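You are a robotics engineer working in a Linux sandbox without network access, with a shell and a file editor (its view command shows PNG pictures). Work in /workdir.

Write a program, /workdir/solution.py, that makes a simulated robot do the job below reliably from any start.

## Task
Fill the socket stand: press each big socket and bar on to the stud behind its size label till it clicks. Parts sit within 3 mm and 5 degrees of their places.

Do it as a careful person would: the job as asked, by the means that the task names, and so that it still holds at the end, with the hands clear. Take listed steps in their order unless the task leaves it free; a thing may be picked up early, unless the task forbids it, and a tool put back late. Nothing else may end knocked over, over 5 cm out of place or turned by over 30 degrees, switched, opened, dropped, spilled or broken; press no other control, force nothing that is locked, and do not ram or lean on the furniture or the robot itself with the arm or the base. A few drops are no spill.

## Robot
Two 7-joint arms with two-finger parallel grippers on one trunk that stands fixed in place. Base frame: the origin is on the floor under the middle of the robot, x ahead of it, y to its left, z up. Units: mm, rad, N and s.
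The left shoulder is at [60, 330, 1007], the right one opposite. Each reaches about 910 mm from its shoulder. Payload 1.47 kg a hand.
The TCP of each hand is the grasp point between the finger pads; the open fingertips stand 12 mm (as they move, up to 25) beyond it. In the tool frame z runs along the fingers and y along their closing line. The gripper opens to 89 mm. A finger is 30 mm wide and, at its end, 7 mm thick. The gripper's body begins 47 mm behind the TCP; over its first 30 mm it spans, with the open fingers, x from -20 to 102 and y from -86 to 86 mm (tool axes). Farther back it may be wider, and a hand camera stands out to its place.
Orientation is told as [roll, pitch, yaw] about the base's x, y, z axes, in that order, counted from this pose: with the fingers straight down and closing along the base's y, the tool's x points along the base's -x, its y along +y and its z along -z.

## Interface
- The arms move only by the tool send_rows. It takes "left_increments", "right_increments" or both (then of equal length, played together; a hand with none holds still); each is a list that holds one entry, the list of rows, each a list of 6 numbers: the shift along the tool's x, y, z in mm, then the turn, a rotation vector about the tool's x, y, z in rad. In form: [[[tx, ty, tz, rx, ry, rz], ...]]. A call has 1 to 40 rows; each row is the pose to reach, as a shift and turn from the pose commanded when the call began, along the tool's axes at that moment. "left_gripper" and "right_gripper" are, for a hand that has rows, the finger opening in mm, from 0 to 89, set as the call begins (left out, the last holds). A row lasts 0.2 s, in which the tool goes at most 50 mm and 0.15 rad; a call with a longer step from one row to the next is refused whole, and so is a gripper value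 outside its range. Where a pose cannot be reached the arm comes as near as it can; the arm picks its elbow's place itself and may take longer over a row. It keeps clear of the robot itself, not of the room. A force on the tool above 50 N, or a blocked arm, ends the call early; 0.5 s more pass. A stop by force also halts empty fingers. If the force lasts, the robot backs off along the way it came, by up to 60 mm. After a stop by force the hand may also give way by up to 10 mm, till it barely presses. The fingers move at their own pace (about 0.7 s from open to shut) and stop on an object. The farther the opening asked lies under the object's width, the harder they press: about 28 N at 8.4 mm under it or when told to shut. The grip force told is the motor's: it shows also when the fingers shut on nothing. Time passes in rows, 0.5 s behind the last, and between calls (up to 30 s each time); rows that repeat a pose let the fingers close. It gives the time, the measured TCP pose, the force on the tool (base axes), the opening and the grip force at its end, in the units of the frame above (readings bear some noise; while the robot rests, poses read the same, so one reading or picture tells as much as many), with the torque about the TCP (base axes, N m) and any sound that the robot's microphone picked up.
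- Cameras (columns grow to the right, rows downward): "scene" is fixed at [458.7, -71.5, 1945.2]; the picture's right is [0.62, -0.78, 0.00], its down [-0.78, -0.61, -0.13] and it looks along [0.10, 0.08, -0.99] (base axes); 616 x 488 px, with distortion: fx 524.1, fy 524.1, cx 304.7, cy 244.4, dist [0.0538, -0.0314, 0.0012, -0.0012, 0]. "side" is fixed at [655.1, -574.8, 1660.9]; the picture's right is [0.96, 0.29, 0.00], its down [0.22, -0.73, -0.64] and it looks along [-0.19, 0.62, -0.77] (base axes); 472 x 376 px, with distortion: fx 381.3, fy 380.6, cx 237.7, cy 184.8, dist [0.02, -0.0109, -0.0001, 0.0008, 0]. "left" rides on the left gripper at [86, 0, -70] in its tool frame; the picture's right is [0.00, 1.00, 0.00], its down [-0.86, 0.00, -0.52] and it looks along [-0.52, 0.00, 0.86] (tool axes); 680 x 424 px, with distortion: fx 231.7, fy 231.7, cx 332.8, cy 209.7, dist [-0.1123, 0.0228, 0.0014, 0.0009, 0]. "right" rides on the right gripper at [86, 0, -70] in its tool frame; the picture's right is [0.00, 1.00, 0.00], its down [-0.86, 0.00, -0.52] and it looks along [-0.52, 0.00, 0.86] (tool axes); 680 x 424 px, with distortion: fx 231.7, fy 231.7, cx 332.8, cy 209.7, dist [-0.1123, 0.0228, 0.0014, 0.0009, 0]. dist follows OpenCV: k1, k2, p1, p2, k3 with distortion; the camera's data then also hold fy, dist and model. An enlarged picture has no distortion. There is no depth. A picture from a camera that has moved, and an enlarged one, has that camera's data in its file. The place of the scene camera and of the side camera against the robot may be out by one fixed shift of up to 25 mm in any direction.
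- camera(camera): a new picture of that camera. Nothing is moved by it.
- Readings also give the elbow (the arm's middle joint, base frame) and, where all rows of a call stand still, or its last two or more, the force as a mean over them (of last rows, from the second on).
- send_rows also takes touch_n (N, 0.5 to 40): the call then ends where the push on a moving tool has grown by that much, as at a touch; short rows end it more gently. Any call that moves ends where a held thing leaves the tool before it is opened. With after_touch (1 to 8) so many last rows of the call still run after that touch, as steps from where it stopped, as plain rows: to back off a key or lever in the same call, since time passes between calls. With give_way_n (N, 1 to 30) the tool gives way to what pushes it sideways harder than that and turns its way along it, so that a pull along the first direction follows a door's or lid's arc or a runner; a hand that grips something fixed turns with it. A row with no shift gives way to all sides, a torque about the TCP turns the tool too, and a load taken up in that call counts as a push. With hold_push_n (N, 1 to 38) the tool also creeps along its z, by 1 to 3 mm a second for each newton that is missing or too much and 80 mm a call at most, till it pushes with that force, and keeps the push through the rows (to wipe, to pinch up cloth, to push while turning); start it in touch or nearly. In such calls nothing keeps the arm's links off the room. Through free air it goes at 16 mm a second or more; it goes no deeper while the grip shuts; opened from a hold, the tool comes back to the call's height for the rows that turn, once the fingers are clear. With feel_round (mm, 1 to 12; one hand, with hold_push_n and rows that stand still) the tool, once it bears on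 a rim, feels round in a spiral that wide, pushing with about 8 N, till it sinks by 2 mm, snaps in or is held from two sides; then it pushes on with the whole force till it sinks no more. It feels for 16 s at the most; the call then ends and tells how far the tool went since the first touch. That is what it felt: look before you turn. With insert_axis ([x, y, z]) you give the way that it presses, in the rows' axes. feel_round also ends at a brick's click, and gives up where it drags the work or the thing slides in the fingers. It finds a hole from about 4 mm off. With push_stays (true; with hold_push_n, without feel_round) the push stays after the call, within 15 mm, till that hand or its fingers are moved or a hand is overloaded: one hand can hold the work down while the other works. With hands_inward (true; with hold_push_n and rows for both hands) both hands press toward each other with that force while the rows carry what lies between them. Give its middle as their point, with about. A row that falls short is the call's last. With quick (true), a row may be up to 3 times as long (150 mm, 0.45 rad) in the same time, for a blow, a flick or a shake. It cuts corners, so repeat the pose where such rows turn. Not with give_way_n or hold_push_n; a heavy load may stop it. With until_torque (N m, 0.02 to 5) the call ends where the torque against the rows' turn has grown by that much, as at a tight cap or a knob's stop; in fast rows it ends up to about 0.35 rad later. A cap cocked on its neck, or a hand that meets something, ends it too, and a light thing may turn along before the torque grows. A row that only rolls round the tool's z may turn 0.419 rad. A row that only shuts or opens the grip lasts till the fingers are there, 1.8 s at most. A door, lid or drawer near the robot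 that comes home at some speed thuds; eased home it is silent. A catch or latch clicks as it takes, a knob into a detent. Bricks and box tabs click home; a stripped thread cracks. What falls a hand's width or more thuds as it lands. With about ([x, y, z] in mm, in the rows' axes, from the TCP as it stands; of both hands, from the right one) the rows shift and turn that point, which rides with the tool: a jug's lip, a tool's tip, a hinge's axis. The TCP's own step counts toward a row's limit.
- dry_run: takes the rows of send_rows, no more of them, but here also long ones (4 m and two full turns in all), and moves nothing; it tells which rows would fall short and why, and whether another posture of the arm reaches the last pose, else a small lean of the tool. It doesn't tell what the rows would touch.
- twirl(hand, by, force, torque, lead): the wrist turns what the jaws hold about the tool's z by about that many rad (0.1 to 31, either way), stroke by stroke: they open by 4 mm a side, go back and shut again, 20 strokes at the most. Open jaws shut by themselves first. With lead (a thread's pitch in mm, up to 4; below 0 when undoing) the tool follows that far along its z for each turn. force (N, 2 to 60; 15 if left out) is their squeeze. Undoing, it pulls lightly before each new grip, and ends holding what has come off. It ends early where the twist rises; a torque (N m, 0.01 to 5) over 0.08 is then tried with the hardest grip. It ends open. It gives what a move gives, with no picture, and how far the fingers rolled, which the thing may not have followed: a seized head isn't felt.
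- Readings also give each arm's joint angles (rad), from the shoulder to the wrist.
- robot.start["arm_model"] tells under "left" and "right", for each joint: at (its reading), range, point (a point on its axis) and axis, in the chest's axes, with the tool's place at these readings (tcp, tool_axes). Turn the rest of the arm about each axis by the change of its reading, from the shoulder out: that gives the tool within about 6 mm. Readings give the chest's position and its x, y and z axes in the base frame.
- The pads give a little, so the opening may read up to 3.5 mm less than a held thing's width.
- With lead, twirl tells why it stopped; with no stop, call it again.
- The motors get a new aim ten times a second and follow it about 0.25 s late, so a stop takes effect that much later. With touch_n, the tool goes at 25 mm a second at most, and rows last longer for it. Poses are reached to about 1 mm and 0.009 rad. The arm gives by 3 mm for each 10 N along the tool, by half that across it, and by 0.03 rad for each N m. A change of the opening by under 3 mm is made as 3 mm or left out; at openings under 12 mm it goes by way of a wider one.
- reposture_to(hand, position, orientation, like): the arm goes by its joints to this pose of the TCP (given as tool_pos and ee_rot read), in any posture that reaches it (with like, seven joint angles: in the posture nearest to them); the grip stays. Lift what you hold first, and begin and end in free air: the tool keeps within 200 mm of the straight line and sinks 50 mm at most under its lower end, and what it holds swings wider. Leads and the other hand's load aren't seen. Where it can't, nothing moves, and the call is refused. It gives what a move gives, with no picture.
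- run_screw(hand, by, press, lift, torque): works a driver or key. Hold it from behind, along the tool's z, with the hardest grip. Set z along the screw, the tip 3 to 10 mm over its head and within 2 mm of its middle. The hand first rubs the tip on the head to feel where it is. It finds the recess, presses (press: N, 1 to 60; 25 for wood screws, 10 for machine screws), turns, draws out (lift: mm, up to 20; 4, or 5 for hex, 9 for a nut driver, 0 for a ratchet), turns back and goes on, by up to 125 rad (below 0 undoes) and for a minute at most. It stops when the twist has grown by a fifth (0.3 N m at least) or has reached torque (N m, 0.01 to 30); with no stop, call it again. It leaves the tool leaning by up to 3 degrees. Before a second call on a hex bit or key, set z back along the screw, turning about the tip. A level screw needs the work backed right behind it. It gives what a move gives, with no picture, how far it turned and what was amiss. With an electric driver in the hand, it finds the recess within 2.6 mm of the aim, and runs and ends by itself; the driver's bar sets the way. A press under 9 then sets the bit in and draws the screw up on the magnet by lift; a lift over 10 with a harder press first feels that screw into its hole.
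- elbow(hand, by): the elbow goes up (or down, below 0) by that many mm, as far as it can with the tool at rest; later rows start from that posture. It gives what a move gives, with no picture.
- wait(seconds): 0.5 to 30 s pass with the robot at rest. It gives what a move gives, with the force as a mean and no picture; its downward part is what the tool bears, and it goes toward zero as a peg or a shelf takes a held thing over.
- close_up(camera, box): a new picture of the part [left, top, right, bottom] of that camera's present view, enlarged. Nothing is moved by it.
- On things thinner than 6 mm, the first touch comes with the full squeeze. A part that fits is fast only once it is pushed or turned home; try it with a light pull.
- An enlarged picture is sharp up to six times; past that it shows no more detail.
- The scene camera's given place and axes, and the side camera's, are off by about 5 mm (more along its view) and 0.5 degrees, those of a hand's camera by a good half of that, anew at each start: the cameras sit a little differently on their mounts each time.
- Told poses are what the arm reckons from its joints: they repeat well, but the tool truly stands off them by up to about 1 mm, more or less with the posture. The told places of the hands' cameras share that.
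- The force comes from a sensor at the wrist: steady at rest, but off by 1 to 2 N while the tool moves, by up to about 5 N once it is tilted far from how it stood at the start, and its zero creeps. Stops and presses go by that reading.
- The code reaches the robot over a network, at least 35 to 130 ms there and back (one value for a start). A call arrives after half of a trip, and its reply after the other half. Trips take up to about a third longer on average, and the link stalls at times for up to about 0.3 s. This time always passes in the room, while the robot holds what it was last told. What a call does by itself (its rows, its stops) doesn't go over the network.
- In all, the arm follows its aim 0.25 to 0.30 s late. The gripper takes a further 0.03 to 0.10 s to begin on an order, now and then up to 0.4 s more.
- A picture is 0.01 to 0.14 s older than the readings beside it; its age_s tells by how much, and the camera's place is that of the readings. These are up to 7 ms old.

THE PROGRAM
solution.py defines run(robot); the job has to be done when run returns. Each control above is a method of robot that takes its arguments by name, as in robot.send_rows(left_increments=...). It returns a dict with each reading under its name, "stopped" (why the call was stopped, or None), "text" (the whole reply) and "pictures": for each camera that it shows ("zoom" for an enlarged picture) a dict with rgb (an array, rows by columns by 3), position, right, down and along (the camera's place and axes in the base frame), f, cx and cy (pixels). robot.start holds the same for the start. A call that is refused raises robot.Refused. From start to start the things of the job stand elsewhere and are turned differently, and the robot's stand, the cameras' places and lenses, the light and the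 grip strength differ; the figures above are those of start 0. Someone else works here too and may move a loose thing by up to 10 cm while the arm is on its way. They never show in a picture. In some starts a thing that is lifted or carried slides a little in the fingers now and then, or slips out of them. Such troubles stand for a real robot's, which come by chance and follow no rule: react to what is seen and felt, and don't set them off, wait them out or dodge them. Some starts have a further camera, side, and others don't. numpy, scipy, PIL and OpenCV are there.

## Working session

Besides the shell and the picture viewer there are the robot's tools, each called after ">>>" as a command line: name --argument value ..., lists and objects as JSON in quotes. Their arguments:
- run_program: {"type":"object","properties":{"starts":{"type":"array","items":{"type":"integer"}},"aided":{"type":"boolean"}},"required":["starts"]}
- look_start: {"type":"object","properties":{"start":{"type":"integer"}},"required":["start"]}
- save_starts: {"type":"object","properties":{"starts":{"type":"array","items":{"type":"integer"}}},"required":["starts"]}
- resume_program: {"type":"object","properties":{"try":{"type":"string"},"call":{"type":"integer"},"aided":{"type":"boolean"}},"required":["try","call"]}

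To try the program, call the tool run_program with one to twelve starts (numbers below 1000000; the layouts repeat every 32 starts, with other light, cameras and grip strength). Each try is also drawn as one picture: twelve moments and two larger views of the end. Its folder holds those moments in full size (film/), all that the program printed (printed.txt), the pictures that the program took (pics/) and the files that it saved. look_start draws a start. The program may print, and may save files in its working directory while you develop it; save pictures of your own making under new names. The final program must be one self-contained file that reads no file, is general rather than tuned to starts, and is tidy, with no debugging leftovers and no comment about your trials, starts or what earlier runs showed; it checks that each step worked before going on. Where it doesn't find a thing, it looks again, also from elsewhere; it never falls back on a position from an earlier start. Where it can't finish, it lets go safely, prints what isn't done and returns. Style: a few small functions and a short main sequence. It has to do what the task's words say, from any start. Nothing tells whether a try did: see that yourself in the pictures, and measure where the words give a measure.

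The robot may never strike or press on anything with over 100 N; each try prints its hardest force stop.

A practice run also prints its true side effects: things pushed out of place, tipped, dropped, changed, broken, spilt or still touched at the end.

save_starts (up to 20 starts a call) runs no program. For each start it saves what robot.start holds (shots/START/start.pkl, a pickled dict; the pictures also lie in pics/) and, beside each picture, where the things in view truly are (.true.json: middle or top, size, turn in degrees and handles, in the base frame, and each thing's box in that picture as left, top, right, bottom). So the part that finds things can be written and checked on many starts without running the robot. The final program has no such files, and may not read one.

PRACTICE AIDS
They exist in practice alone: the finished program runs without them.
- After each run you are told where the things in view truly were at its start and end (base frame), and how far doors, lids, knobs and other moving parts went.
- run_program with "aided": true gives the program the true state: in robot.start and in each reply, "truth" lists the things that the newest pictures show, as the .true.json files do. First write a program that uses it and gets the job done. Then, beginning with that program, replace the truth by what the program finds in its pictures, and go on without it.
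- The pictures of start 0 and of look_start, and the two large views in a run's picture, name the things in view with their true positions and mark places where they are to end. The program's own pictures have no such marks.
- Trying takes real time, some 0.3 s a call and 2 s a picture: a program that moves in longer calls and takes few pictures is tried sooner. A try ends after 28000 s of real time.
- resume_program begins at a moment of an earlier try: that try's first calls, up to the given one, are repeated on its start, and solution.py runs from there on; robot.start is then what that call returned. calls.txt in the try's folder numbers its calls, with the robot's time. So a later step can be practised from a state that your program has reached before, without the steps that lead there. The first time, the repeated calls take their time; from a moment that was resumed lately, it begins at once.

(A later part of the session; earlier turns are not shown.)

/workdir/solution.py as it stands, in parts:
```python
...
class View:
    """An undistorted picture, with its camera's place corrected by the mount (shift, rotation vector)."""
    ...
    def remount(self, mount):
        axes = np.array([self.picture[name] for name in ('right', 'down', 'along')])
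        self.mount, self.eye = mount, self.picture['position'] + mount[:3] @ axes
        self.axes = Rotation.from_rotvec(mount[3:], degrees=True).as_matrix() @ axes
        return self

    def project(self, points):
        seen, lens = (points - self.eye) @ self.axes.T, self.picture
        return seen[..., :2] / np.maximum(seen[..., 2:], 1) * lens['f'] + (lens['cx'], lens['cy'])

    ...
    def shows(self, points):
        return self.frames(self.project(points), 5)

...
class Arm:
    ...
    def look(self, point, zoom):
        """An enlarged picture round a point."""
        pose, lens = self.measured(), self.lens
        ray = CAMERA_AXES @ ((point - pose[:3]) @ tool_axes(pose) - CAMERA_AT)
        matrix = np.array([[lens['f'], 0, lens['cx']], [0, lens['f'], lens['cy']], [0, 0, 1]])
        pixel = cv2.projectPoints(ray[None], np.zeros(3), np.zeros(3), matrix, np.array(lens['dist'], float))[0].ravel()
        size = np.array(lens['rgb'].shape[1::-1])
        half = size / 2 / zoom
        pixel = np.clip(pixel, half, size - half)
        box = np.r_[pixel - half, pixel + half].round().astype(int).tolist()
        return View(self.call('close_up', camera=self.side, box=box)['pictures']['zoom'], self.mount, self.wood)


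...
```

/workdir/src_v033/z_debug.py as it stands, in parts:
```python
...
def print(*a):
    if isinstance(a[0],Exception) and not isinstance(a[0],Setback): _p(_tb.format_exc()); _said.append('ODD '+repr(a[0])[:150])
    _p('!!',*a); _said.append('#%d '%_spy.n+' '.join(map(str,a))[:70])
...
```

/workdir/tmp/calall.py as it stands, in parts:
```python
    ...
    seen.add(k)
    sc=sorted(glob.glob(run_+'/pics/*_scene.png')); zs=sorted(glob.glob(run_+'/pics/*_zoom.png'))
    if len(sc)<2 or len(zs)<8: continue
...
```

>>> run_program --starts '[1023,40961,73218,158243,264708,391205,507462]'

```text
start 1023: the program ran to its end; ended at 1339 s after 795 calls; force stops 0; side effects: none; picture: runs/035_start1023/film.png
truly, at the start (base frame, mm): socket stand middle [533.0, 170.0, 916.0], turned -90.0 degrees; short ten millimetre socket middle [566.0, 390.0, 919.0], turned -68.0 degrees; short twelve millimetre socket middle [467.0, 457.0, 919.0], turned -105.0 degrees; short thirteen millimetre socket middle [555.0, -140.0, 919.0], turned -80.0 degrees; short fourteen millimetre socket middle [565.0, -91.0, 919.0], turned -86.0 degrees; short fifteen millimetre socket middle [477.0, -60.0, 911.0], turned 72.0 degrees; short seventeen millimetre socket middle [648.0, -141.0, 919.0], turned -139.0 degrees; short nineteen millimetre socket middle [439.0, 410.0, 919.0], turned -85.0 degrees; short twenty-two millimetre socket middle [564.0, 455.0, 919.0], turned -78.0 degrees; deep thirteen millimetre socket middle [618.0, -52.0, 911.0], turned 10.0 degrees; deep seventeen millimetre socket middle [630.0, 455.0, 938.0], turned -66.0 degrees; deep nineteen millimetre socket middle [592.0, 514.0, 938.0], turned -78.0 degrees; deep twenty-one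 millimetre socket middle [644.0, 369.0, 914.0], turned -112.0 degrees; deep twenty-four millimetre socket middle [649.0, 517.0, 938.0], turned -77.0 degrees; short half-inch bar middle [553.0, -205.0, 937.0], turned -79.0 degrees; long half-inch bar middle [662.0, -38.0, 962.0], turned -81.0 degrees
truly, at the end (base frame, mm): socket stand middle [533.0, 170.0, 916.0], turned -90.0 degrees; short ten millimetre socket middle [507.0, 324.0, 939.0], turned -89.0 degrees; short twelve millimetre socket middle [507.0, 280.0, 939.0], turned 179.0 degrees; short thirteen millimetre socket middle [507.0, 236.0, 939.0], turned -89.0 degrees; short fourteen millimetre socket middle [507.0, 192.0, 939.0], turned -90.0 degrees; short fifteen millimetre socket middle [507.0, 148.0, 939.0], turned 91.0 degrees; short seventeen millimetre socket middle [507.0, 104.0, 939.0], turned -91.0 degrees; short nineteen millimetre socket middle [507.0, 60.0, 939.0], turned 179.0 degrees; short twenty-two millimetre socket middle [507.0, 16.0, 939.0], turned -179.0 degrees; deep thirteen millimetre socket middle [575.0, 320.0, 959.0], turned -1.0 degrees; deep seventeen millimetre socket middle [575.0, 270.0, 958.0], turned -88.0 degrees; deep nineteen millimetre socket middle [575.0, 220.0, 959.0], turned 179.0 degrees; deep twenty-one millimetre socket middle [575.0, 169.0, 959.0], turned 89.0 degrees; deep twenty-four millimetre socket middle [575.0, 120.0, 959.0], turned -88.0 degrees; short half-inch bar middle [575.0, 70.0, 958.0], turned -1.0 degrees; long half-inch bar middle [575.0, 20.0, 983.0], turned -89.0 degrees
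the left arm was stopped: stopped in row 12 (left hand): the held thing left the tool; the commanded pose is now the measured one
the left arm was stopped: stopped in row 4 (left hand): the held thing left the tool; the commanded pose is now the measured one
bar 125 has slid in the fingers
Not on their studs: none

start 40961: the program ran to its end; ended at 1828 s after 1213 calls; force stops 0; side effects: none; picture: runs/035_start40961/film.png
truly, at the start (base frame, mm): socket stand middle [537.0, 173.0, 916.0], turned -89.0 degrees; short ten millimetre socket middle [648.0, 427.0, 919.0], turned -76.0 degrees; short twelve millimetre socket middle [504.0, 457.0, 919.0], turned -84.0 degrees; short thirteen millimetre socket middle [490.0, -120.0, 919.0], turned -71.0 degrees; short fourteen millimetre socket middle [587.0, -50.0, 919.0], turned -114.0 degrees; short fifteen millimetre socket middle [526.0, -54.0, 911.0], turned 118.0 degrees; short seventeen millimetre socket middle [523.0, -174.0, 912.0], turned -31.0 degrees; short nineteen millimetre socket middle [491.0, 408.0, 919.0], turned -111.0 degrees; short twenty-two millimetre socket middle [659.0, 337.0, 919.0], turned -132.0 degrees; deep thirteen millimetre socket middle [634.0, -74.0, 938.0], turned -102.0 degrees; deep seventeen millimetre socket middle [645.0, 482.0, 938.0], turned -91.0 degrees; deep nineteen millimetre socket middle [562.0, 514.0, 938.0], turned -74.0 degrees; deep twenty-one millimetre socket middle [684.0, 281.0, 938.0], turned -65.0 degrees; deep twenty-four millimetre socket middle [691.0, 525.0, 938.0], turned -89.0 degrees; short half-inch bar middle [700.0, -90.0, 937.0], turned -119.0 degrees; long half-inch bar middle [698.0, 20.0, 962.0], turned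 -73.0 degrees
truly, at the end (base frame, mm): socket stand middle [537.0, 173.0, 916.0], turned -89.0 degrees; short ten millimetre socket middle [508.0, 327.0, 939.0], turned -90.0 degrees; short twelve millimetre socket middle [882.0, 578.0, 911.0], turned 31.0 degrees; short thirteen millimetre socket middle [510.0, 239.0, 939.0], turned -88.0 degrees; short fourteen millimetre socket middle [511.0, 195.0, 939.0], turned -180.0 degrees; short fifteen millimetre socket middle [512.0, 151.0, 939.0], turned -179.0 degrees; short seventeen millimetre socket middle [512.0, 107.0, 939.0], turned 91.0 degrees; short nineteen millimetre socket middle [513.0, 63.0, 939.0], turned -179.0 degrees; short twenty-two millimetre socket middle [514.0, 19.0, 939.0], turned -180.0 degrees; deep thirteen millimetre socket middle [577.0, 324.0, 959.0], turned -89.0 degrees; deep seventeen millimetre socket middle [577.0, 274.0, 959.0], turned -177.0 degrees; deep nineteen millimetre socket middle [578.0, 224.0, 959.0], turned -180.0 degrees; deep twenty-one millimetre socket middle [579.0, 174.0, 959.0], turned -91.0 degrees; deep twenty-four millimetre socket middle [580.0, 124.0, 959.0], turned 180.0 degrees; short half-inch bar middle [581.0, 74.0, 958.0], turned -89.0 degrees; long half-inch bar middle [582.0, 24.0, 983.0], turned -87.0 degrees
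12 is gone
the left arm was stopped: stopped in row 6 (left hand): the held thing left the tool; the commanded pose is now the measured one
bar 125 has slid in the fingers
the fingers met something over 12
the left arm was stopped: out of reach
the fingers met something over 12
the fingers met something over 12
the fingers met something over 12
the fingers met something over 12
the fingers met something over 12
the fingers met something over 12
Not on their studs: ['12']

start 73218: the program ran to its end; ended at 1602 s after 965 calls; force stops 0; side effects: none; picture: runs/035_start73218/film.png
truly, at the start (base frame, mm): socket stand middle [569.0, 73.0, 916.0], turned -99.0 degrees; short ten millimetre socket middle [600.0, 301.0, 911.0], turned 153.0 degrees; short twelve millimetre socket middle [561.0, 427.0, 911.0], turned 1.0 degrees; short thirteen millimetre socket middle [495.0, -257.0, 911.0], turned 59.0 degrees; short fourteen millimetre socket middle [632.0, -175.0, 919.0], turned -127.0 degrees; short fifteen millimetre socket middle [512.0, -153.0, 919.0], turned -108.0 degrees; short seventeen millimetre socket middle [598.0, -221.0, 919.0], turned -83.0 degrees; short nineteen millimetre socket middle [506.0, 319.0, 919.0], turned -106.0 degrees; short twenty-two millimetre socket middle [579.0, 365.0, 919.0], turned -112.0 degrees; deep thirteen millimetre socket middle [722.0, -62.0, 938.0], turned -69.0 degrees; deep seventeen millimetre socket middle [673.0, 375.0, 938.0], turned -71.0 degrees; deep nineteen millimetre socket middle [623.0, 427.0, 938.0], turned -118.0 degrees; deep twenty-one millimetre socket middle [655.0, 309.0, 938.0], turned -86.0 degrees; deep twenty-four millimetre socket middle [694.0, 432.0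, 938.0], turned -90.0 degrees; short half-inch bar middle [681.0, -251.0, 910.0], turned 115.0 degrees; long half-inch bar middle [741.0, -137.0, 962.0], turned -61.0 degrees
truly, at the end (base frame, mm): socket stand middle [569.0, 73.0, 916.0], turned -99.0 degrees; short ten millimetre socket middle [568.0, 229.0, 939.0], turned -97.0 degrees; short twelve millimetre socket middle [561.0, 186.0, 939.0], turned 80.0 degrees; short thirteen millimetre socket middle [554.0, 142.0, 939.0], turned -99.0 degrees; short fourteen millimetre socket middle [547.0, 99.0, 939.0], turned 80.0 degrees; short fifteen millimetre socket middle [540.0, 55.0, 939.0], turned -99.0 degrees; short seventeen millimetre socket middle [533.0, 12.0, 939.0], turned -98.0 degrees; short nineteen millimetre socket middle [526.0, -31.0, 939.0], turned 172.0 degrees; short twenty-two millimetre socket middle [519.0, -75.0, 939.0], turned 170.0 degrees; deep thirteen millimetre socket middle [634.0, 214.0, 959.0], turned -10.0 degrees; deep seventeen millimetre socket middle [626.0, 165.0, 958.0], turned 169.0 degrees; deep nineteen millimetre socket middle [619.0, 115.0, 959.0], turned 169.0 degrees; deep twenty-one millimetre socket middle [611.0, 66.0, 959.0], turned 169.0 degrees; deep twenty-four millimetre socket middle [603.0, 17.0, 959.0], turned 170.0 degrees; short half-inch bar middle [595.0, -32.0, 958.0], turned 80.0 degrees; long half-inch bar middle [587.0, -82.0, 983.0], turned -10.0 degrees
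the right arm was stopped: stopped in row 5 (right hand): the held thing left the tool; the commanded pose is now the measured one
the left arm was stopped: stopped in row 6 (left hand): the held thing left the tool; the commanded pose is now the measured one
14 did not click
the fingers met something over 14
bar 75 has slid in the fingers
Not on their studs: none

start 158243: the program ran to its end; ended at 857 s after 499 calls; force stops 0; side effects: none; picture: runs/035_start158243/film.png
truly, at the start (base frame, mm): socket stand middle [582.0, 24.0, 916.0], turned -97.0 degrees; short ten millimetre socket middle [570.0, 274.0, 919.0], turned -99.0 degrees; short twelve millimetre socket middle [540.0, 318.0, 919.0], turned -80.0 degrees; short thirteen millimetre socket middle [501.0, -338.0, 911.0], turned -170.0 degrees; short fourteen millimetre socket middle [586.0, -217.0, 911.0], turned 61.0 degrees; short fifteen millimetre socket middle [494.0, -202.0, 919.0], turned -147.0 degrees; short seventeen millimetre socket middle [598.0, -303.0, 919.0], turned -115.0 degrees; short nineteen millimetre socket middle [497.0, 260.0, 919.0], turned -107.0 degrees; short twenty-two millimetre socket middle [592.0, 340.0, 919.0], turned -112.0 degrees; deep thirteen millimetre socket middle [740.0, -126.0, 938.0], turned -102.0 degrees; deep seventeen millimetre socket middle [676.0, 337.0, 938.0], turned -91.0 degrees; deep nineteen millimetre socket middle [495.0, 383.0, 938.0], turned -113.0 degrees; deep twenty-one millimetre socket middle [700.0, 274.0, 938.0], turned -70.0 degrees; deep twenty-four millimetre socket middle [681.0, 384.0, 938.0], turned -88.0 degrees; short half-inch bar middle [672.0, -304.0, 937.0], turned -103.0 degrees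; long half-inch bar middle [721.0, -296.0, 962.0], turned -106.0 degrees
truly, at the end (base frame, mm): socket stand middle [582.0, 24.0, 916.0], turned -97.0 degrees; short ten millimetre socket middle [575.0, 180.0, 939.0], turned -96.0 degrees; short twelve millimetre socket middle [569.0, 137.0, 939.0], turned -9.0 degrees; short thirteen millimetre socket middle [564.0, 93.0, 939.0], turned -6.0 degrees; short fourteen millimetre socket middle [559.0, 49.0, 939.0], turned -95.0 degrees; short fifteen millimetre socket middle [553.0, 6.0, 939.0], turned -96.0 degrees; short seventeen millimetre socket middle [548.0, -38.0, 939.0], turned -96.0 degrees; short nineteen millimetre socket middle [543.0, -82.0, 939.0], turned 173.0 degrees; short twenty-two millimetre socket middle [537.0, -126.0, 939.0], turned 171.0 degrees; deep thirteen millimetre socket middle [642.0, 168.0, 959.0], turned -95.0 degrees; deep seventeen millimetre socket middle [636.0, 118.0, 959.0], turned 175.0 degrees; deep nineteen millimetre socket middle [630.0, 68.0, 959.0], turned 173.0 degrees; deep twenty-one millimetre socket middle [624.0, 19.0, 959.0], turned -98.0 degrees; deep twenty-four millimetre socket middle [618.0, -31.0, 959.0], turned 173.0 degrees; short half-inch bar middle [611.0, -80.0, 958.0], turned -7.0 degrees; long half-inch bar middle [605.0, -130.0, 983.0], turned -97.0 degrees
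Not on their studs: none

start 264708: the program ran to its end; ended at 1002 s after 589 calls; force stops 0; side effects: none; picture: runs/035_start264708/film.png
truly, at the start (base frame, mm): socket stand middle [555.0, 130.0, 916.0], turned -90.0 degrees; short ten millimetre socket middle [663.0, 286.0, 919.0], turned -99.0 degrees; short twelve millimetre socket middle [483.0, 424.0, 919.0], turned -99.0 degrees; short thirteen millimetre socket middle [513.0, -177.0, 919.0], turned -76.0 degrees; short fourteen millimetre socket middle [599.0, -97.0, 919.0], turned -86.0 degrees; short fifteen millimetre socket middle [493.0, -113.0, 919.0], turned -78.0 degrees; short seventeen millimetre socket middle [569.0, -195.0, 919.0], turned -88.0 degrees; short nineteen millimetre socket middle [513.0, 359.0, 919.0], turned -78.0 degrees; short twenty-two millimetre socket middle [568.0, 397.0, 915.0], turned -115.0 degrees; deep thirteen millimetre socket middle [776.0, -10.0, 938.0], turned -124.0 degrees; deep seventeen millimetre socket middle [647.0, 417.0, 912.0], turned -179.0 degrees; deep nineteen millimetre socket middle [541.0, 471.0, 938.0], turned -71.0 degrees; deep twenty-one millimetre socket middle [690.0, 369.0, 938.0], turned -75.0 degrees; deep twenty-four millimetre socket middle [680.0, 483.0, 938.0], turned -56.0 degrees; short half-inch bar middle [643.0, -190.0, 910.0], turned 120.0 degrees; long half-inch bar middle [697.0, -70.0, 962.0], turned -95.0 degrees
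truly, at the end (base frame, mm): socket stand middle [555.0, 130.0, 916.0], turned -90.0 degrees; short ten millimetre socket middle [529.0, 284.0, 939.0], turned -179.0 degrees; short twelve millimetre socket middle [529.0, 240.0, 939.0], turned -180.0 degrees; short thirteen millimetre socket middle [529.0, 196.0, 939.0], turned -88.0 degrees; short fourteen millimetre socket middle [529.0, 152.0, 939.0], turned -89.0 degrees; short fifteen millimetre socket middle [529.0, 108.0, 939.0], turned -89.0 degrees; short seventeen millimetre socket middle [529.0, 64.0, 939.0], turned -1.0 degrees; short nineteen millimetre socket middle [529.0, 20.0, 939.0], turned -180.0 degrees; short twenty-two millimetre socket middle [529.0, -24.0, 939.0], turned 89.0 degrees; deep thirteen millimetre socket middle [597.0, 280.0, 959.0], turned -92.0 degrees; deep seventeen millimetre socket middle [597.0, 230.0, 959.0], turned 89.0 degrees; deep nineteen millimetre socket middle [597.0, 180.0, 958.0], turned -89.0 degrees; deep twenty-one millimetre socket middle [597.0, 130.0, 959.0], turned -91.0 degrees; deep twenty-four millimetre socket middle [597.0, 80.0, 959.0], turned -91.0 degrees; short half-inch bar middle [597.0, 30.0, 958.0], turned -2.0 degrees; long half-inch bar middle [597.0, -20.0, 983.0], turned -90.0 degrees
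bar 125 is gone
Not on their studs: none

start 391205: the program ran to its end; ended at 968 s after 559 calls; force stops 0; side effects: none; picture: runs/035_start391205/film.png
truly, at the start (base frame, mm): socket stand middle [562.0, 18.0, 916.0], turned -89.0 degrees; short ten millimetre socket middle [568.0, 264.0, 919.0], turned -89.0 degrees; short twelve millimetre socket middle [533.0, 312.0, 919.0], turned -83.0 degrees; short thirteen millimetre socket middle [574.0, -292.0, 919.0], turned -81.0 degrees; short fourteen millimetre socket middle [558.0, -231.0, 911.0], turned -80.0 degrees; short fifteen millimetre socket middle [490.0, -221.0, 919.0], turned -87.0 degrees; short seventeen millimetre socket middle [625.0, -262.0, 919.0], turned -79.0 degrees; short nineteen millimetre socket middle [489.0, 246.0, 913.0], turned -9.0 degrees; short twenty-two millimetre socket middle [619.0, 319.0, 919.0], turned -120.0 degrees; deep thirteen millimetre socket middle [697.0, -200.0, 938.0], turned -66.0 degrees; deep seventeen millimetre socket middle [647.0, 256.0, 938.0], turned -93.0 degrees; deep nineteen millimetre socket middle [581.0, 400.0, 913.0], turned -74.0 degrees; deep twenty-one millimetre socket middle [669.0, 135.0, 938.0], turned -112.0 degrees; deep twenty-four millimetre socket middle [681.0, 410.0, 938.0], turned -66.0 degrees; short half-inch bar middle [698.0, -327.0, 910.0], turned -31.0 degrees; long half-inch bar middle [714.0, -255.0, 962.0], turned -74.0 degrees
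truly, at the end (base frame, mm): socket stand middle [562.0, 18.0, 916.0], turned -89.0 degrees; short ten millimetre socket middle [532.0, 171.0, 939.0], turned -86.0 degrees; short twelve millimetre socket middle [533.0, 127.0, 939.0], turned -178.0 degrees; short thirteen millimetre socket middle [534.0, 83.0, 939.0], turned -88.0 degrees; short fourteen millimetre socket middle [535.0, 39.0, 939.0], turned 92.0 degrees; short fifteen millimetre socket middle [536.0, -5.0, 939.0], turned -88.0 degrees; short seventeen millimetre socket middle [537.0, -49.0, 939.0], turned -88.0 degrees; short nineteen millimetre socket middle [539.0, -93.0, 939.0], turned 1.0 degrees; short twenty-two millimetre socket middle [540.0, -137.0, 939.0], turned -179.0 degrees; deep thirteen millimetre socket middle [600.0, 169.0, 959.0], turned 1.0 degrees; deep seventeen millimetre socket middle [601.0, 119.0, 959.0], turned -86.0 degrees; deep nineteen millimetre socket middle [603.0, 68.0, 959.0], turned 2.0 degrees; deep twenty-one millimetre socket middle [604.0, 19.0, 958.0], turned -87.0 degrees; deep twenty-four millimetre socket middle [605.0, -31.0, 959.0], turned -89.0 degrees; short half-inch bar middle [606.0, -81.0, 958.0], turned -178.0 degrees; long half-inch bar middle [608.0, -131.0, 983.0], turned -87.0 degrees
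Not on their studs: none

start 507462: the program ran to its end; ended at 933 s after 543 calls; force stops 0; side effects: none; picture: runs/035_start507462/film.png
truly, at the start (base frame, mm): socket stand middle [634.0, 176.0, 916.0], turned -89.0 degrees; short ten millimetre socket middle [507.0, 376.0, 919.0], turned -99.0 degrees; short twelve millimetre socket middle [525.0, 500.0, 919.0], turned -81.0 degrees; short thirteen millimetre socket middle [634.0, -84.0, 919.0], turned -126.0 degrees; short fourteen millimetre socket middle [575.0, -103.0, 911.0], turned 159.0 degrees; short fifteen millimetre socket middle [502.0, -30.0, 919.0], turned -118.0 degrees; short seventeen millimetre socket middle [539.0, -165.0, 919.0], turned -85.0 degrees; short nineteen millimetre socket middle [513.0, 323.0, 913.0], turned -51.0 degrees; short twenty-two millimetre socket middle [601.0, 481.0, 919.0], turned -96.0 degrees; deep thirteen millimetre socket middle [751.0, -58.0, 938.0], turned -116.0 degrees; deep seventeen millimetre socket middle [689.0, 462.0, 938.0], turned -83.0 degrees; deep nineteen millimetre socket middle [543.0, 551.0, 938.0], turned -126.0 degrees; deep twenty-one millimetre socket middle [656.0, 397.0, 938.0], turned -77.0 degrees; deep twenty-four millimetre socket middle [655.0, 510.0, 938.0], turned -78.0 degrees; short half-inch bar middle [694.0, -109.0, 937.0], turned -44.0 degrees; long half-inch bar middle [702.0, -60.0, 962.0], turned -101.0 degrees
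truly, at the end (base frame, mm): socket stand middle [634.0, 176.0, 916.0], turned -89.0 degrees; short ten millimetre socket middle [604.0, 329.0, 939.0], turned -87.0 degrees; short twelve millimetre socket middle [605.0, 285.0, 939.0], turned 180.0 degrees; short thirteen millimetre socket middle [606.0, 242.0, 939.0], turned -179.0 degrees; short fourteen millimetre socket middle [607.0, 197.0, 939.0], turned 92.0 degrees; short fifteen millimetre socket middle [608.0, 153.0, 939.0], turned -90.0 degrees; short seventeen millimetre socket middle [609.0, 109.0, 939.0], turned -89.0 degrees; short nineteen millimetre socket middle [610.0, 65.0, 939.0], turned 94.0 degrees; short twenty-two millimetre socket middle [611.0, 21.0, 939.0], turned -177.0 degrees; deep thirteen millimetre socket middle [672.0, 327.0, 959.0], turned -87.0 degrees; deep seventeen millimetre socket middle [673.0, 277.0, 959.0], turned -86.0 degrees; deep nineteen millimetre socket middle [675.0, 227.0, 958.0], turned -180.0 degrees; deep twenty-one millimetre socket middle [676.0, 177.0, 959.0], turned -179.0 degrees; deep twenty-four millimetre socket middle [677.0, 127.0, 959.0], turned -180.0 degrees; short half-inch bar middle [678.0, 77.0, 958.0], turned -89.0 degrees; long half-inch bar middle [679.0, 27.0, 983.0], turned -89.0 degrees
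Not on their studs: none
```

View /workdir/runs/035_start40961/film.png

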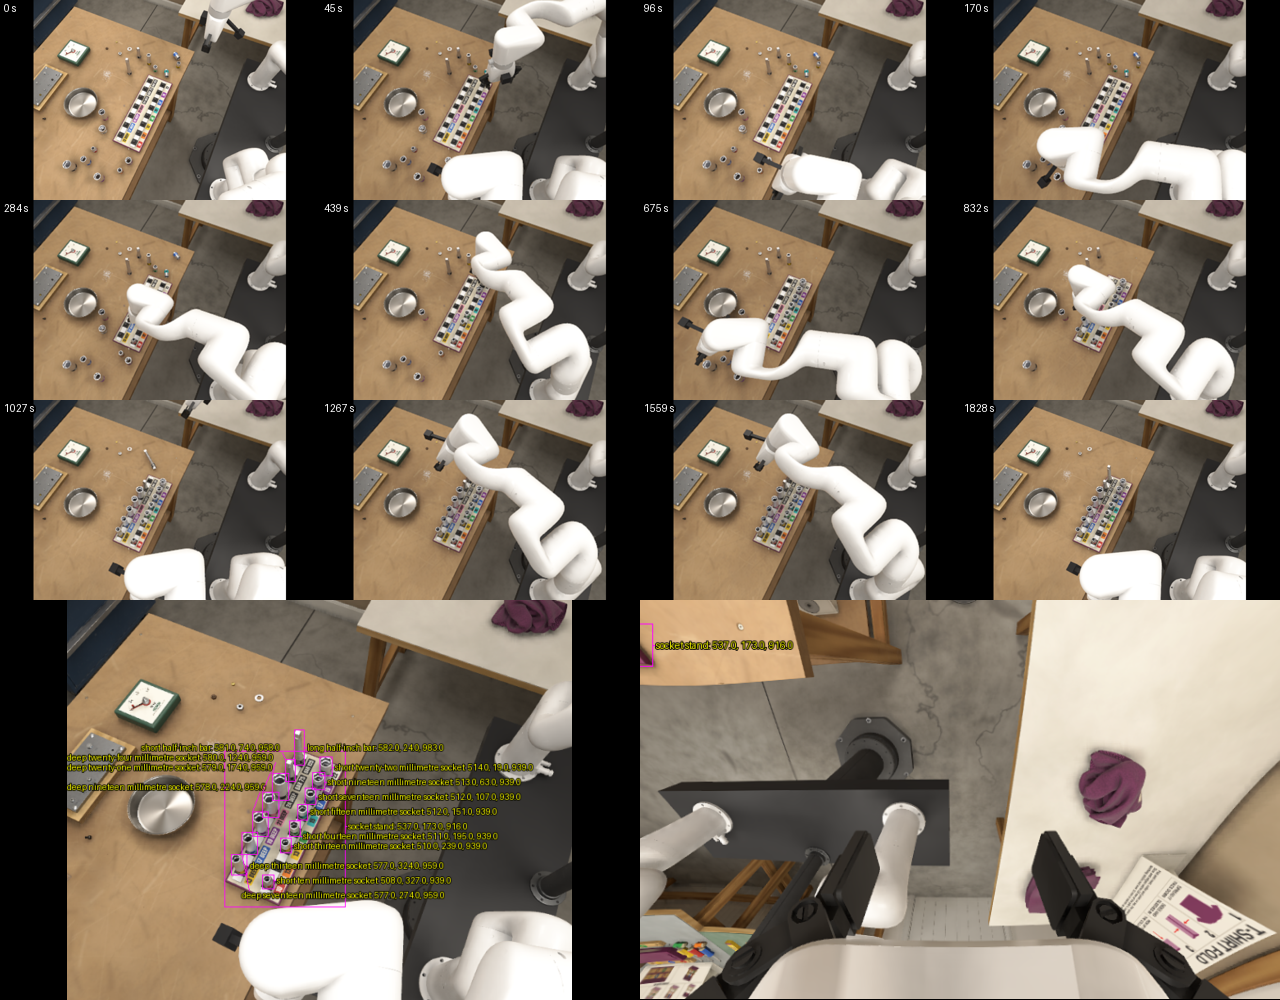

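```bash
cd /workdir && awk '{printf "%s:%s ", $1, substr($4,1,2)} END{print ""}' runs/035_start40961/calls.txt | fold -w 200 | head -50
```

```text
1:se 2:se 3:se 4:se 5:se 6:se 7:ca 8:se 9:cl 10:se 11:cl 12:se 13:cl 14:se 15:el 16:cl 17:se 18:se 19:se 20:el 21:el 22:cl 23:se 24:el 25:cl 26:se 27:cl 28:se 29:cl 30:se 31:se 32:cl 33:se 34:cl 35:se
 36:el 37:cl 38:se 39:cl 40:se 41:cl 42:se 43:cl 44:se 45:cl 46:se 47:cl 48:se 49:el 50:cl 51:se 52:se 53:el 54:se 55:el 56:cl 57:se 58:cl 59:se 60:el 61:cl 62:se 63:cl 64:se 65:cl 66:se 67:cl 68:se 6
9:cl 70:se 71:cl 72:se 73:el 74:cl 75:se 76:cl 77:dr 78:se 79:cl 80:se 81:se 82:se 83:cl 84:se 85:cl 86:se 87:se 88:se 89:se 90:se 91:se 92:se 93:se 94:se 95:se 96:se 97:se 98:cl 99:dr 100:se 101:cl 1
02:se 103:se 104:se 105:cl 106:se 107:cl 108:se 109:cl 110:se 111:el 112:cl 113:se 114:cl 115:se 116:cl 117:se 118:cl 119:se 120:cl 121:se 122:el 123:cl 124:se 125:se 126:el 127:se 128:cl 129:se 130:c
l 131:se 132:cl 133:se 134:cl 135:se 136:cl 137:se 138:cl 139:se 140:cl 141:se 142:cl 143:se 144:el 145:cl 146:se 147:se 148:se 149:cl 150:se 151:se 152:dr 153:se 154:el 155:cl 156:se 157:se 158:se 15
9:cl 160:se 161:se 162:cl 163:se 164:se 165:se 166:se 167:se 168:se 169:se 170:se 171:se 172:se 173:se 174:se 175:se 176:se 177:se 178:cl 179:se 180:se 181:dr 182:se 183:el 184:cl 185:se 186:se 187:se
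 188:cl 189:se 190:el 191:se 192:el 193:cl 194:se 195:se 196:se 197:se 198:se 199:se 200:se 201:se 202:se 203:se 204:se 205:se 206:se 207:se 208:se 209:se 210:cl 211:dr 212:se 213:cl 214:se 215:se 216
:se 217:cl 218:se 219:el 220:se 221:el 222:el 223:se 224:el 225:el 226:cl 227:se 228:se 229:se 230:se 231:se 232:se 233:se 234:se 235:se 236:se 237:se 238:se 239:se 240:se 241:se 242:se 243:se 244:se 
245:se 246:se 247:el 248:cl 249:dr 250:se 251:cl 252:se 253:se 254:se 255:cl 256:se 257:se 258:el 259:cl 260:se 261:se 262:se 263:se 264:se 265:se 266:se 267:se 268:se 269:se 270:se 271:se 272:se 273:
se 274:se 275:se 276:se 277:se 278:se 279:se 280:se 281:se 282:se 283:se 284:se 285:se 286:cl 287:dr 288:se 289:cl 290:se 291:se 292:se 293:se 294:se 295:se 296:se 297:se 298:se 299:se 300:cl 301:dr 3
02:se 303:cl 304:se 305:se 306:se 307:cl 308:se 309:se 310:cl 311:se 312:se 313:se 314:se 315:se 316:se 317:se 318:se 319:se 320:se 321:se 322:se 323:se 324:se 325:cl 326:dr 327:se 328:el 329:el 330:e
l 331:cl 332:se 333:se 334:se 335:se 336:se 337:se 338:se 339:se 340:se 341:se 342:cl 343:dr 344:se 345:cl 346:se 347:se 348:se 349:cl 350:se 351:se 352:cl 353:se 354:se 355:se 356:se 357:se 358:se 35
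9:se 360:se 361:se 362:se 363:se 364:se 365:se 366:se 367:se 368:cl 369:dr 370:se 371:cl 372:se 373:se 374:se 375:cl 376:se 377:se 378:se 379:se 380:se 381:cl 382:se 383:cl 384:se 385:cl 386:se 387:cl
 388:se 389:cl 390:se 391:cl 392:se 393:cl 394:se 395:cl 396:se 397:el 398:cl 399:se 400:se 401:el 402:se 403:el 404:cl 405:se 406:cl 407:se 408:cl 409:se 410:el 411:cl 412:se 413:cl 414:se 415:cl 416
:se 417:cl 418:se 419:cl 420:se 421:el 422:cl 423:se 424:el 425:cl 426:se 427:se 428:se 429:cl 430:se 431:se 432:dr 433:se 434:cl 435:se 436:se 437:se 438:cl 439:se 440:se 441:cl 442:se 443:se 444:se 
445:se 446:se 447:se 448:se 449:se 450:se 451:se 452:se 453:se 454:se 455:se 456:se 457:se 458:cl 459:dr 460:se 461:cl 462:se 463:se 464:se 465:cl 466:se 467:se 468:cl 469:se 470:se 471:se 472:se 473:
se 474:se 475:se 476:se 477:se 478:se 479:se 480:se 481:se 482:se 483:se 484:se 485:se 486:se 487:cl 488:dr 489:se 490:cl 491:se 492:se 493:se 494:cl 495:se 496:el 497:se 498:el 499:cl 500:se 501:se 5
02:se 503:se 504:se 505:se 506:se 507:se 508:se 509:se 510:se 511:se 512:se 513:se 514:el 515:cl 516:dr 517:se 518:cl 519:se 520:se 521:se 522:cl 523:se 524:cl 525:se 526:se 527:se 528:se 529:se 530:s
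e 531:se 532:se 533:se 534:se 535:se 536:se 537:se 538:se 539:cl 540:dr 541:se 542:cl 543:se 544:se 545:se 546:cl 547:se 548:se 549:el 550:cl 551:se 552:se 553:se 554:se 555:se 556:se 557:se 558:se 55
9:se 560:se 561:se 562:se 563:se 564:se 565:cl 566:dr 567:se 568:cl 569:se 570:se 571:se 572:cl 573:se 574:cl 575:se 576:se 577:se 578:se 579:se 580:se 581:se 582:se 583:se 584:se 585:se 586:se 587:se
 588:se 589:cl 590:se 591:cl 592:se 593:cl 594:dr 595:se 596:cl 597:se 598:se 599:se 600:cl 601:se 602:el 603:cl 604:se 605:se 606:se 607:se 608:se 609:se 610:se 611:el 612:cl 613:se 614:cl 615:se 616
:cl 617:se 618:el 619:el 620:cl 621:se 622:el 623:cl 624:se 625:el 626:cl 627:se 628:cl 629:se 630:el 631:cl 632:se 633:el 634:cl 635:se 636:se 637:se 638:el 639:cl 640:se 641:cl 642:se 643:el 644:cl 
645:se 646:cl 647:se 648:cl 649:se 650:cl 651:se 652:cl 653:se 654:cl 655:se 656:el 657:cl 658:se 659:se 660:se 661:cl 662:dr 663:se 664:cl 665:se 666:se 667:se 668:se 669:el 670:se 671:se 672:se 673:
se 674:se 675:cl 676:dr 677:se 678:cl 679:se 680:se 681:se 682:se 683:se 684:se 685:se 686:se 687:se 688:se 689:cl 690:se 691:cl 692:dr 693:se 694:cl 695:se 696:se 697:se 698:cl 699:se 700:cl 701:se 7
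02:se 703:se 704:se 705:se 706:se 707:se 708:se 709:se 710:se 711:se 712:se 713:se 714:se 715:se 716:cl 717:dr 718:se 719:el 720:cl 721:se 722:se 723:se 724:se 725:se 726:el 727:cl 728:se 729:cl 730:s
e 731:el 732:cl 733:se 734:cl 735:se 736:cl 737:se 738:cl 739:se 740:cl 741:se 742:cl 743:se 744:cl 745:se 746:se 747:se 748:se 749:se 750:se 751:cl 752:se 753:cl 754:se 755:cl 756:se 757:el 758:cl 75
9:se 760:cl 761:se 762:cl 763:se 764:cl 765:se 766:cl 767:se 768:el 769:cl 770:se 771:se 772:se 773:el 774:cl 775:se 776:cl 777:se 778:cl 779:se 780:cl 781:se 782:cl 783:se 784:cl 785:se 786:cl 787:se
 788:cl 789:se 790:el 791:cl 792:se 793:el 794:cl 795:dr 796:se 797:el 798:cl 799:se 800:se 801:se 802:el 803:se 804:se 805:cl 806:se 807:cl 808:se 809:cl 810:se 811:el 812:cl 813:se 814:cl 815:se 816
:cl 817:se 818:cl 819:se 820:cl 821:se 822:el 823:cl 824:se 825:se 826:el 827:se 828:cl 829:se 830:cl 831:se 832:cl 833:se 834:el 835:cl 836:se 837:cl 838:se 839:cl 840:se 841:cl 842:se 843:cl 844:se 
845:el 846:cl 847:se 848:cl 849:dr 850:se 851:el 852:cl 853:se 854:se 855:se 856:el 857:se 858:se 859:el 860:cl 861:se 862:cl 863:se 864:el 865:cl 866:se 867:cl 868:se 869:cl 870:se 871:cl 872:se 873:
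cl 874:se 875:cl 876:se 877:el 878:cl 879:se 880:se 881:se 882:cl 883:se 884:cl 885:se 886:cl 887:se 888:el 889:cl 890:se 891:cl 892:se 893:cl 894:se 895:cl 896:se 897:cl 898:se 899:el 900:cl 901:se 9
02:el 903:cl 904:dr 905:se 906:el 907:cl 908:se 909:se 910:se 911:se 912:se 913:cl 914:se 915:cl 916:se 917:cl 918:se 919:el 920:cl 921:se 922:cl 923:se 924:cl 925:se 926:cl 927:se 928:cl 929:se 930:e
l 931:cl 932:se 933:se 934:el 935:se 936:el 937:cl 938:se 939:cl 940:se 941:cl 942:se 943:el 944:el 945:cl 946:se 947:el 948:cl 949:se 950:el 951:cl 952:se 953:cl 954:se 955:el 956:cl 957:se 958:el 95
9:cl 960:se 961:el 962:cl 963:dr 964:se 965:el 966:cl 967:se 968:se 969:se 970:el 971:se 972:se 973:cl 974:se 975:cl 976:se 977:cl 978:se 979:cl 980:se 981:cl 982:se 983:cl 984:se 985:cl 986:se 987:cl
 988:se 989:el 990:cl 991:se 992:se 993:el 994:se 995:cl 996:se 997:cl 998:se 999:cl 1000:se 1001:el 1002:cl 1003:se 1004:cl 1005:se 1006:cl 1007:se 1008:cl 1009:se 1010:cl 1011:se 1012:el 1013:cl 101
4:se 1015:el 1016:cl 1017:dr 1018:se 1019:cl 1020:se 1021:se 1022:se 1023:se 1024:se 1025:cl 1026:se 1027:cl 1028:se 1029:cl 1030:se 1031:el 1032:cl 1033:se 1034:cl 1035:se 1036:cl 1037:se 1038:cl 103
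9:se 1040:cl 1041:se 1042:el 1043:cl 1044:se 1045:se 1046:se 1047:cl 1048:se 1049:cl 1050:se 1051:cl 1052:se 1053:cl 1054:se 1055:cl 1056:se 1057:cl 1058:se 1059:cl 1060:se 1061:cl 1062:se 1063:el 106
4:cl 1065:se 1066:el 1067:cl 1068:dr 1069:se 1070:el 1071:cl 1072:se 1073:se 1074:se 1075:el 1076:se 1077:se 1078:cl 1079:se 1080:cl 1081:se 1082:cl 1083:se 1084:el 1085:cl 1086:se 1087:cl 1088:se 108
9:cl 1090:se 1091:cl 1092:se 1093:cl 1094:se 1095:el 1096:cl 1097:se 1098:se 1099:el 1100:se 1101:cl 1102:se 1103:cl 1104:se 1105:cl 1106:se 1107:el 1108:cl 1109:se 1110:cl 1111:se 1112:cl 1113:se 111
4:cl 1115:se 1116:cl 1117:se 1118:el 1119:cl 1120:se 1121:se 1122:se 1123:el 1124:cl 1125:se 1126:cl 1127:se 1128:cl 1129:se 1130:el 1131:el 1132:cl 1133:se 1134:cl 1135:se 1136:cl 1137:se 1138:cl 113
9:se 1140:el 1141:cl 1142:se 1143:el 1144:el 1145:cl 1146:se 1147:se 1148:se 1149:cl 1150:se 1151:cl 1152:se 1153:cl 1154:se 1155:el 1156:cl 1157:se 1158:cl 1159:se 1160:cl 1161:se 1162:cl 1163:se 116
4:cl 1165:se 1166:el 1167:cl 1168:se 1169:se 1170:el 1171:se 1172:cl 1173:se 1174:cl 1175:se 1176:cl 1177:se 1178:cl 1179:se 1180:cl 1181:se 1182:cl 1183:se 1184:cl 1185:se 1186:cl 1187:se 1188:el 118
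9:cl 1190:se 1191:se 1192:se 1193:cl 1194:se 1195:cl 1196:se 1197:cl 1198:se 1199:cl 1200:se 1201:cl 1202:se 1203:cl 1204:se 1205:cl 1206:se 1207:cl 1208:se 1209:el 1210:cl 1211:se 1212:se 1213:el 
```

```bash
cd /workdir && cat > tmp/v40961.py <<'E'
import sys,json,glob,numpy as np,cv2
sys.path.insert(0,'/workdir')
from solution import *
run_='runs/035_start40961'
def load(f):
    p=json.load(open(f.replace('.png','.json'))); p['rgb']=cv2.imread(f)[...,::-1].copy()
    for k in('position','right','down','along'): p[k]=np.array(p[k])
    return p
zs=sorted(glob.glob(run_+'/pics/*_zoom.png'),key=lambda f:int(f.split('/')[-1].split('_')[0]))
calls=[l.split() for l in open(run_+'/calls.txt')]; cl=[int(c[0]) for c in calls if c[-1]=='close_up']
print(len(zs),len(cl))
F=dict(zip(cl,zs))
T=np.array([882,578,911.])
for n,f in F.items():
    if 300<n<440:
        v=View(load(f)); print(n,v.eye.round(),v.shows(T),v.project(T).round())
def tile(ns,name,c=3):
    ims=[]
    for n in ns:
        v=View(load(F[n])); im=v.rgb[...,::-1].copy(); cv2.circle(im,tuple(np.int32(v.project(T))),22,(0,0,255),1); cv2.putText(im,str(n),(5,25),0,.9,(0,0,255),2); ims.append(cv2.resize(im,None,fx=.75,fy=.75,interpolation=cv2.INTER_AREA))
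    cv2.imwrite(name,np.vstack([np.hstack(ims[i:i+c]) for i in range(0,len(ims),c)]))
tile([368,371,375,411,413,415,798,852,907],'tmp/t1.png')
E
python3 tmp/v40961.py
```

```text
342 342
303 [ 602.  -41. 1067.] False [ -69518. -369340.]
307 [ 602.  -40. 1024.] False [ -42640. -230036.]
310 [ 528.  224. 1077.] False [ 50803. -85879.]
325 [ 530. -124. 1196.] False [-1685. -2157.]
331 [ 500. -161. 1081.] False [-2981.   510.]
342 [ 662.  -56. 1186.] False [-2822. -3233.]
345 [ 583.  -84. 1054.] False [ -39637. -377329.]
349 [ 584.  -84. 1010.] False [ -25292. -232853.]
352 [ 540.  190. 1061.] False [  70622. -169248.]
368 [ 453.  534. 1185.] False [ 293. -976.]
371 [ 547.  480. 1053.] False [ 4606. -2638.]
375 [ 546.  478. 1008.] False [ 58350. -33652.]
381 [ 450.  -89. 1242.] False [-750. -471.]
383 [ 451. -268. 1241.] False [-1048.  -471.]
385 [ 451. -449. 1242.] False [-1340.  -469.]
387 [ 702. -448. 1242.] False [-751.  141.]
389 [ 701. -267. 1242.] False [-558.  143.]
391 [ 700.  -88. 1242.] False [-368.  142.]
393 [ 580.  -88. 1242.] False [-505.  -96.]
395 [ 581. -268. 1242.] False [-746. -105.]
398 [ 582. -448. 1242.] False [-978. -104.]
404 [ 449.   89. 1239.] False [-467. -473.]
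406 [ 448.  271. 1238.] False [-188. -499.]
408 [ 448.  450. 1237.] False [ 119. -500.]
411 [ 699.  450. 1236.] True [201. 140.]
413 [ 698.  269. 1240.] True [ 14. 146.]
415 [ 698.   89. 1240.] False [-180.  146.]
417 [ 578.   89. 1239.] False [-286. -103.]
419 [ 578.  269. 1239.] False [ -56. -102.]
422 [ 578.  449. 1239.] False [ 176. -104.]
425 [ 811.  573. 1194.] True [338. 201.]
429 [ 553. -210. 1185.] False [-915. -634.]
434 [ 685.  -98. 1116.] False [-1350.   298.]
438 [ 682.  -99. 1071.] False [-1055.   304.]
```

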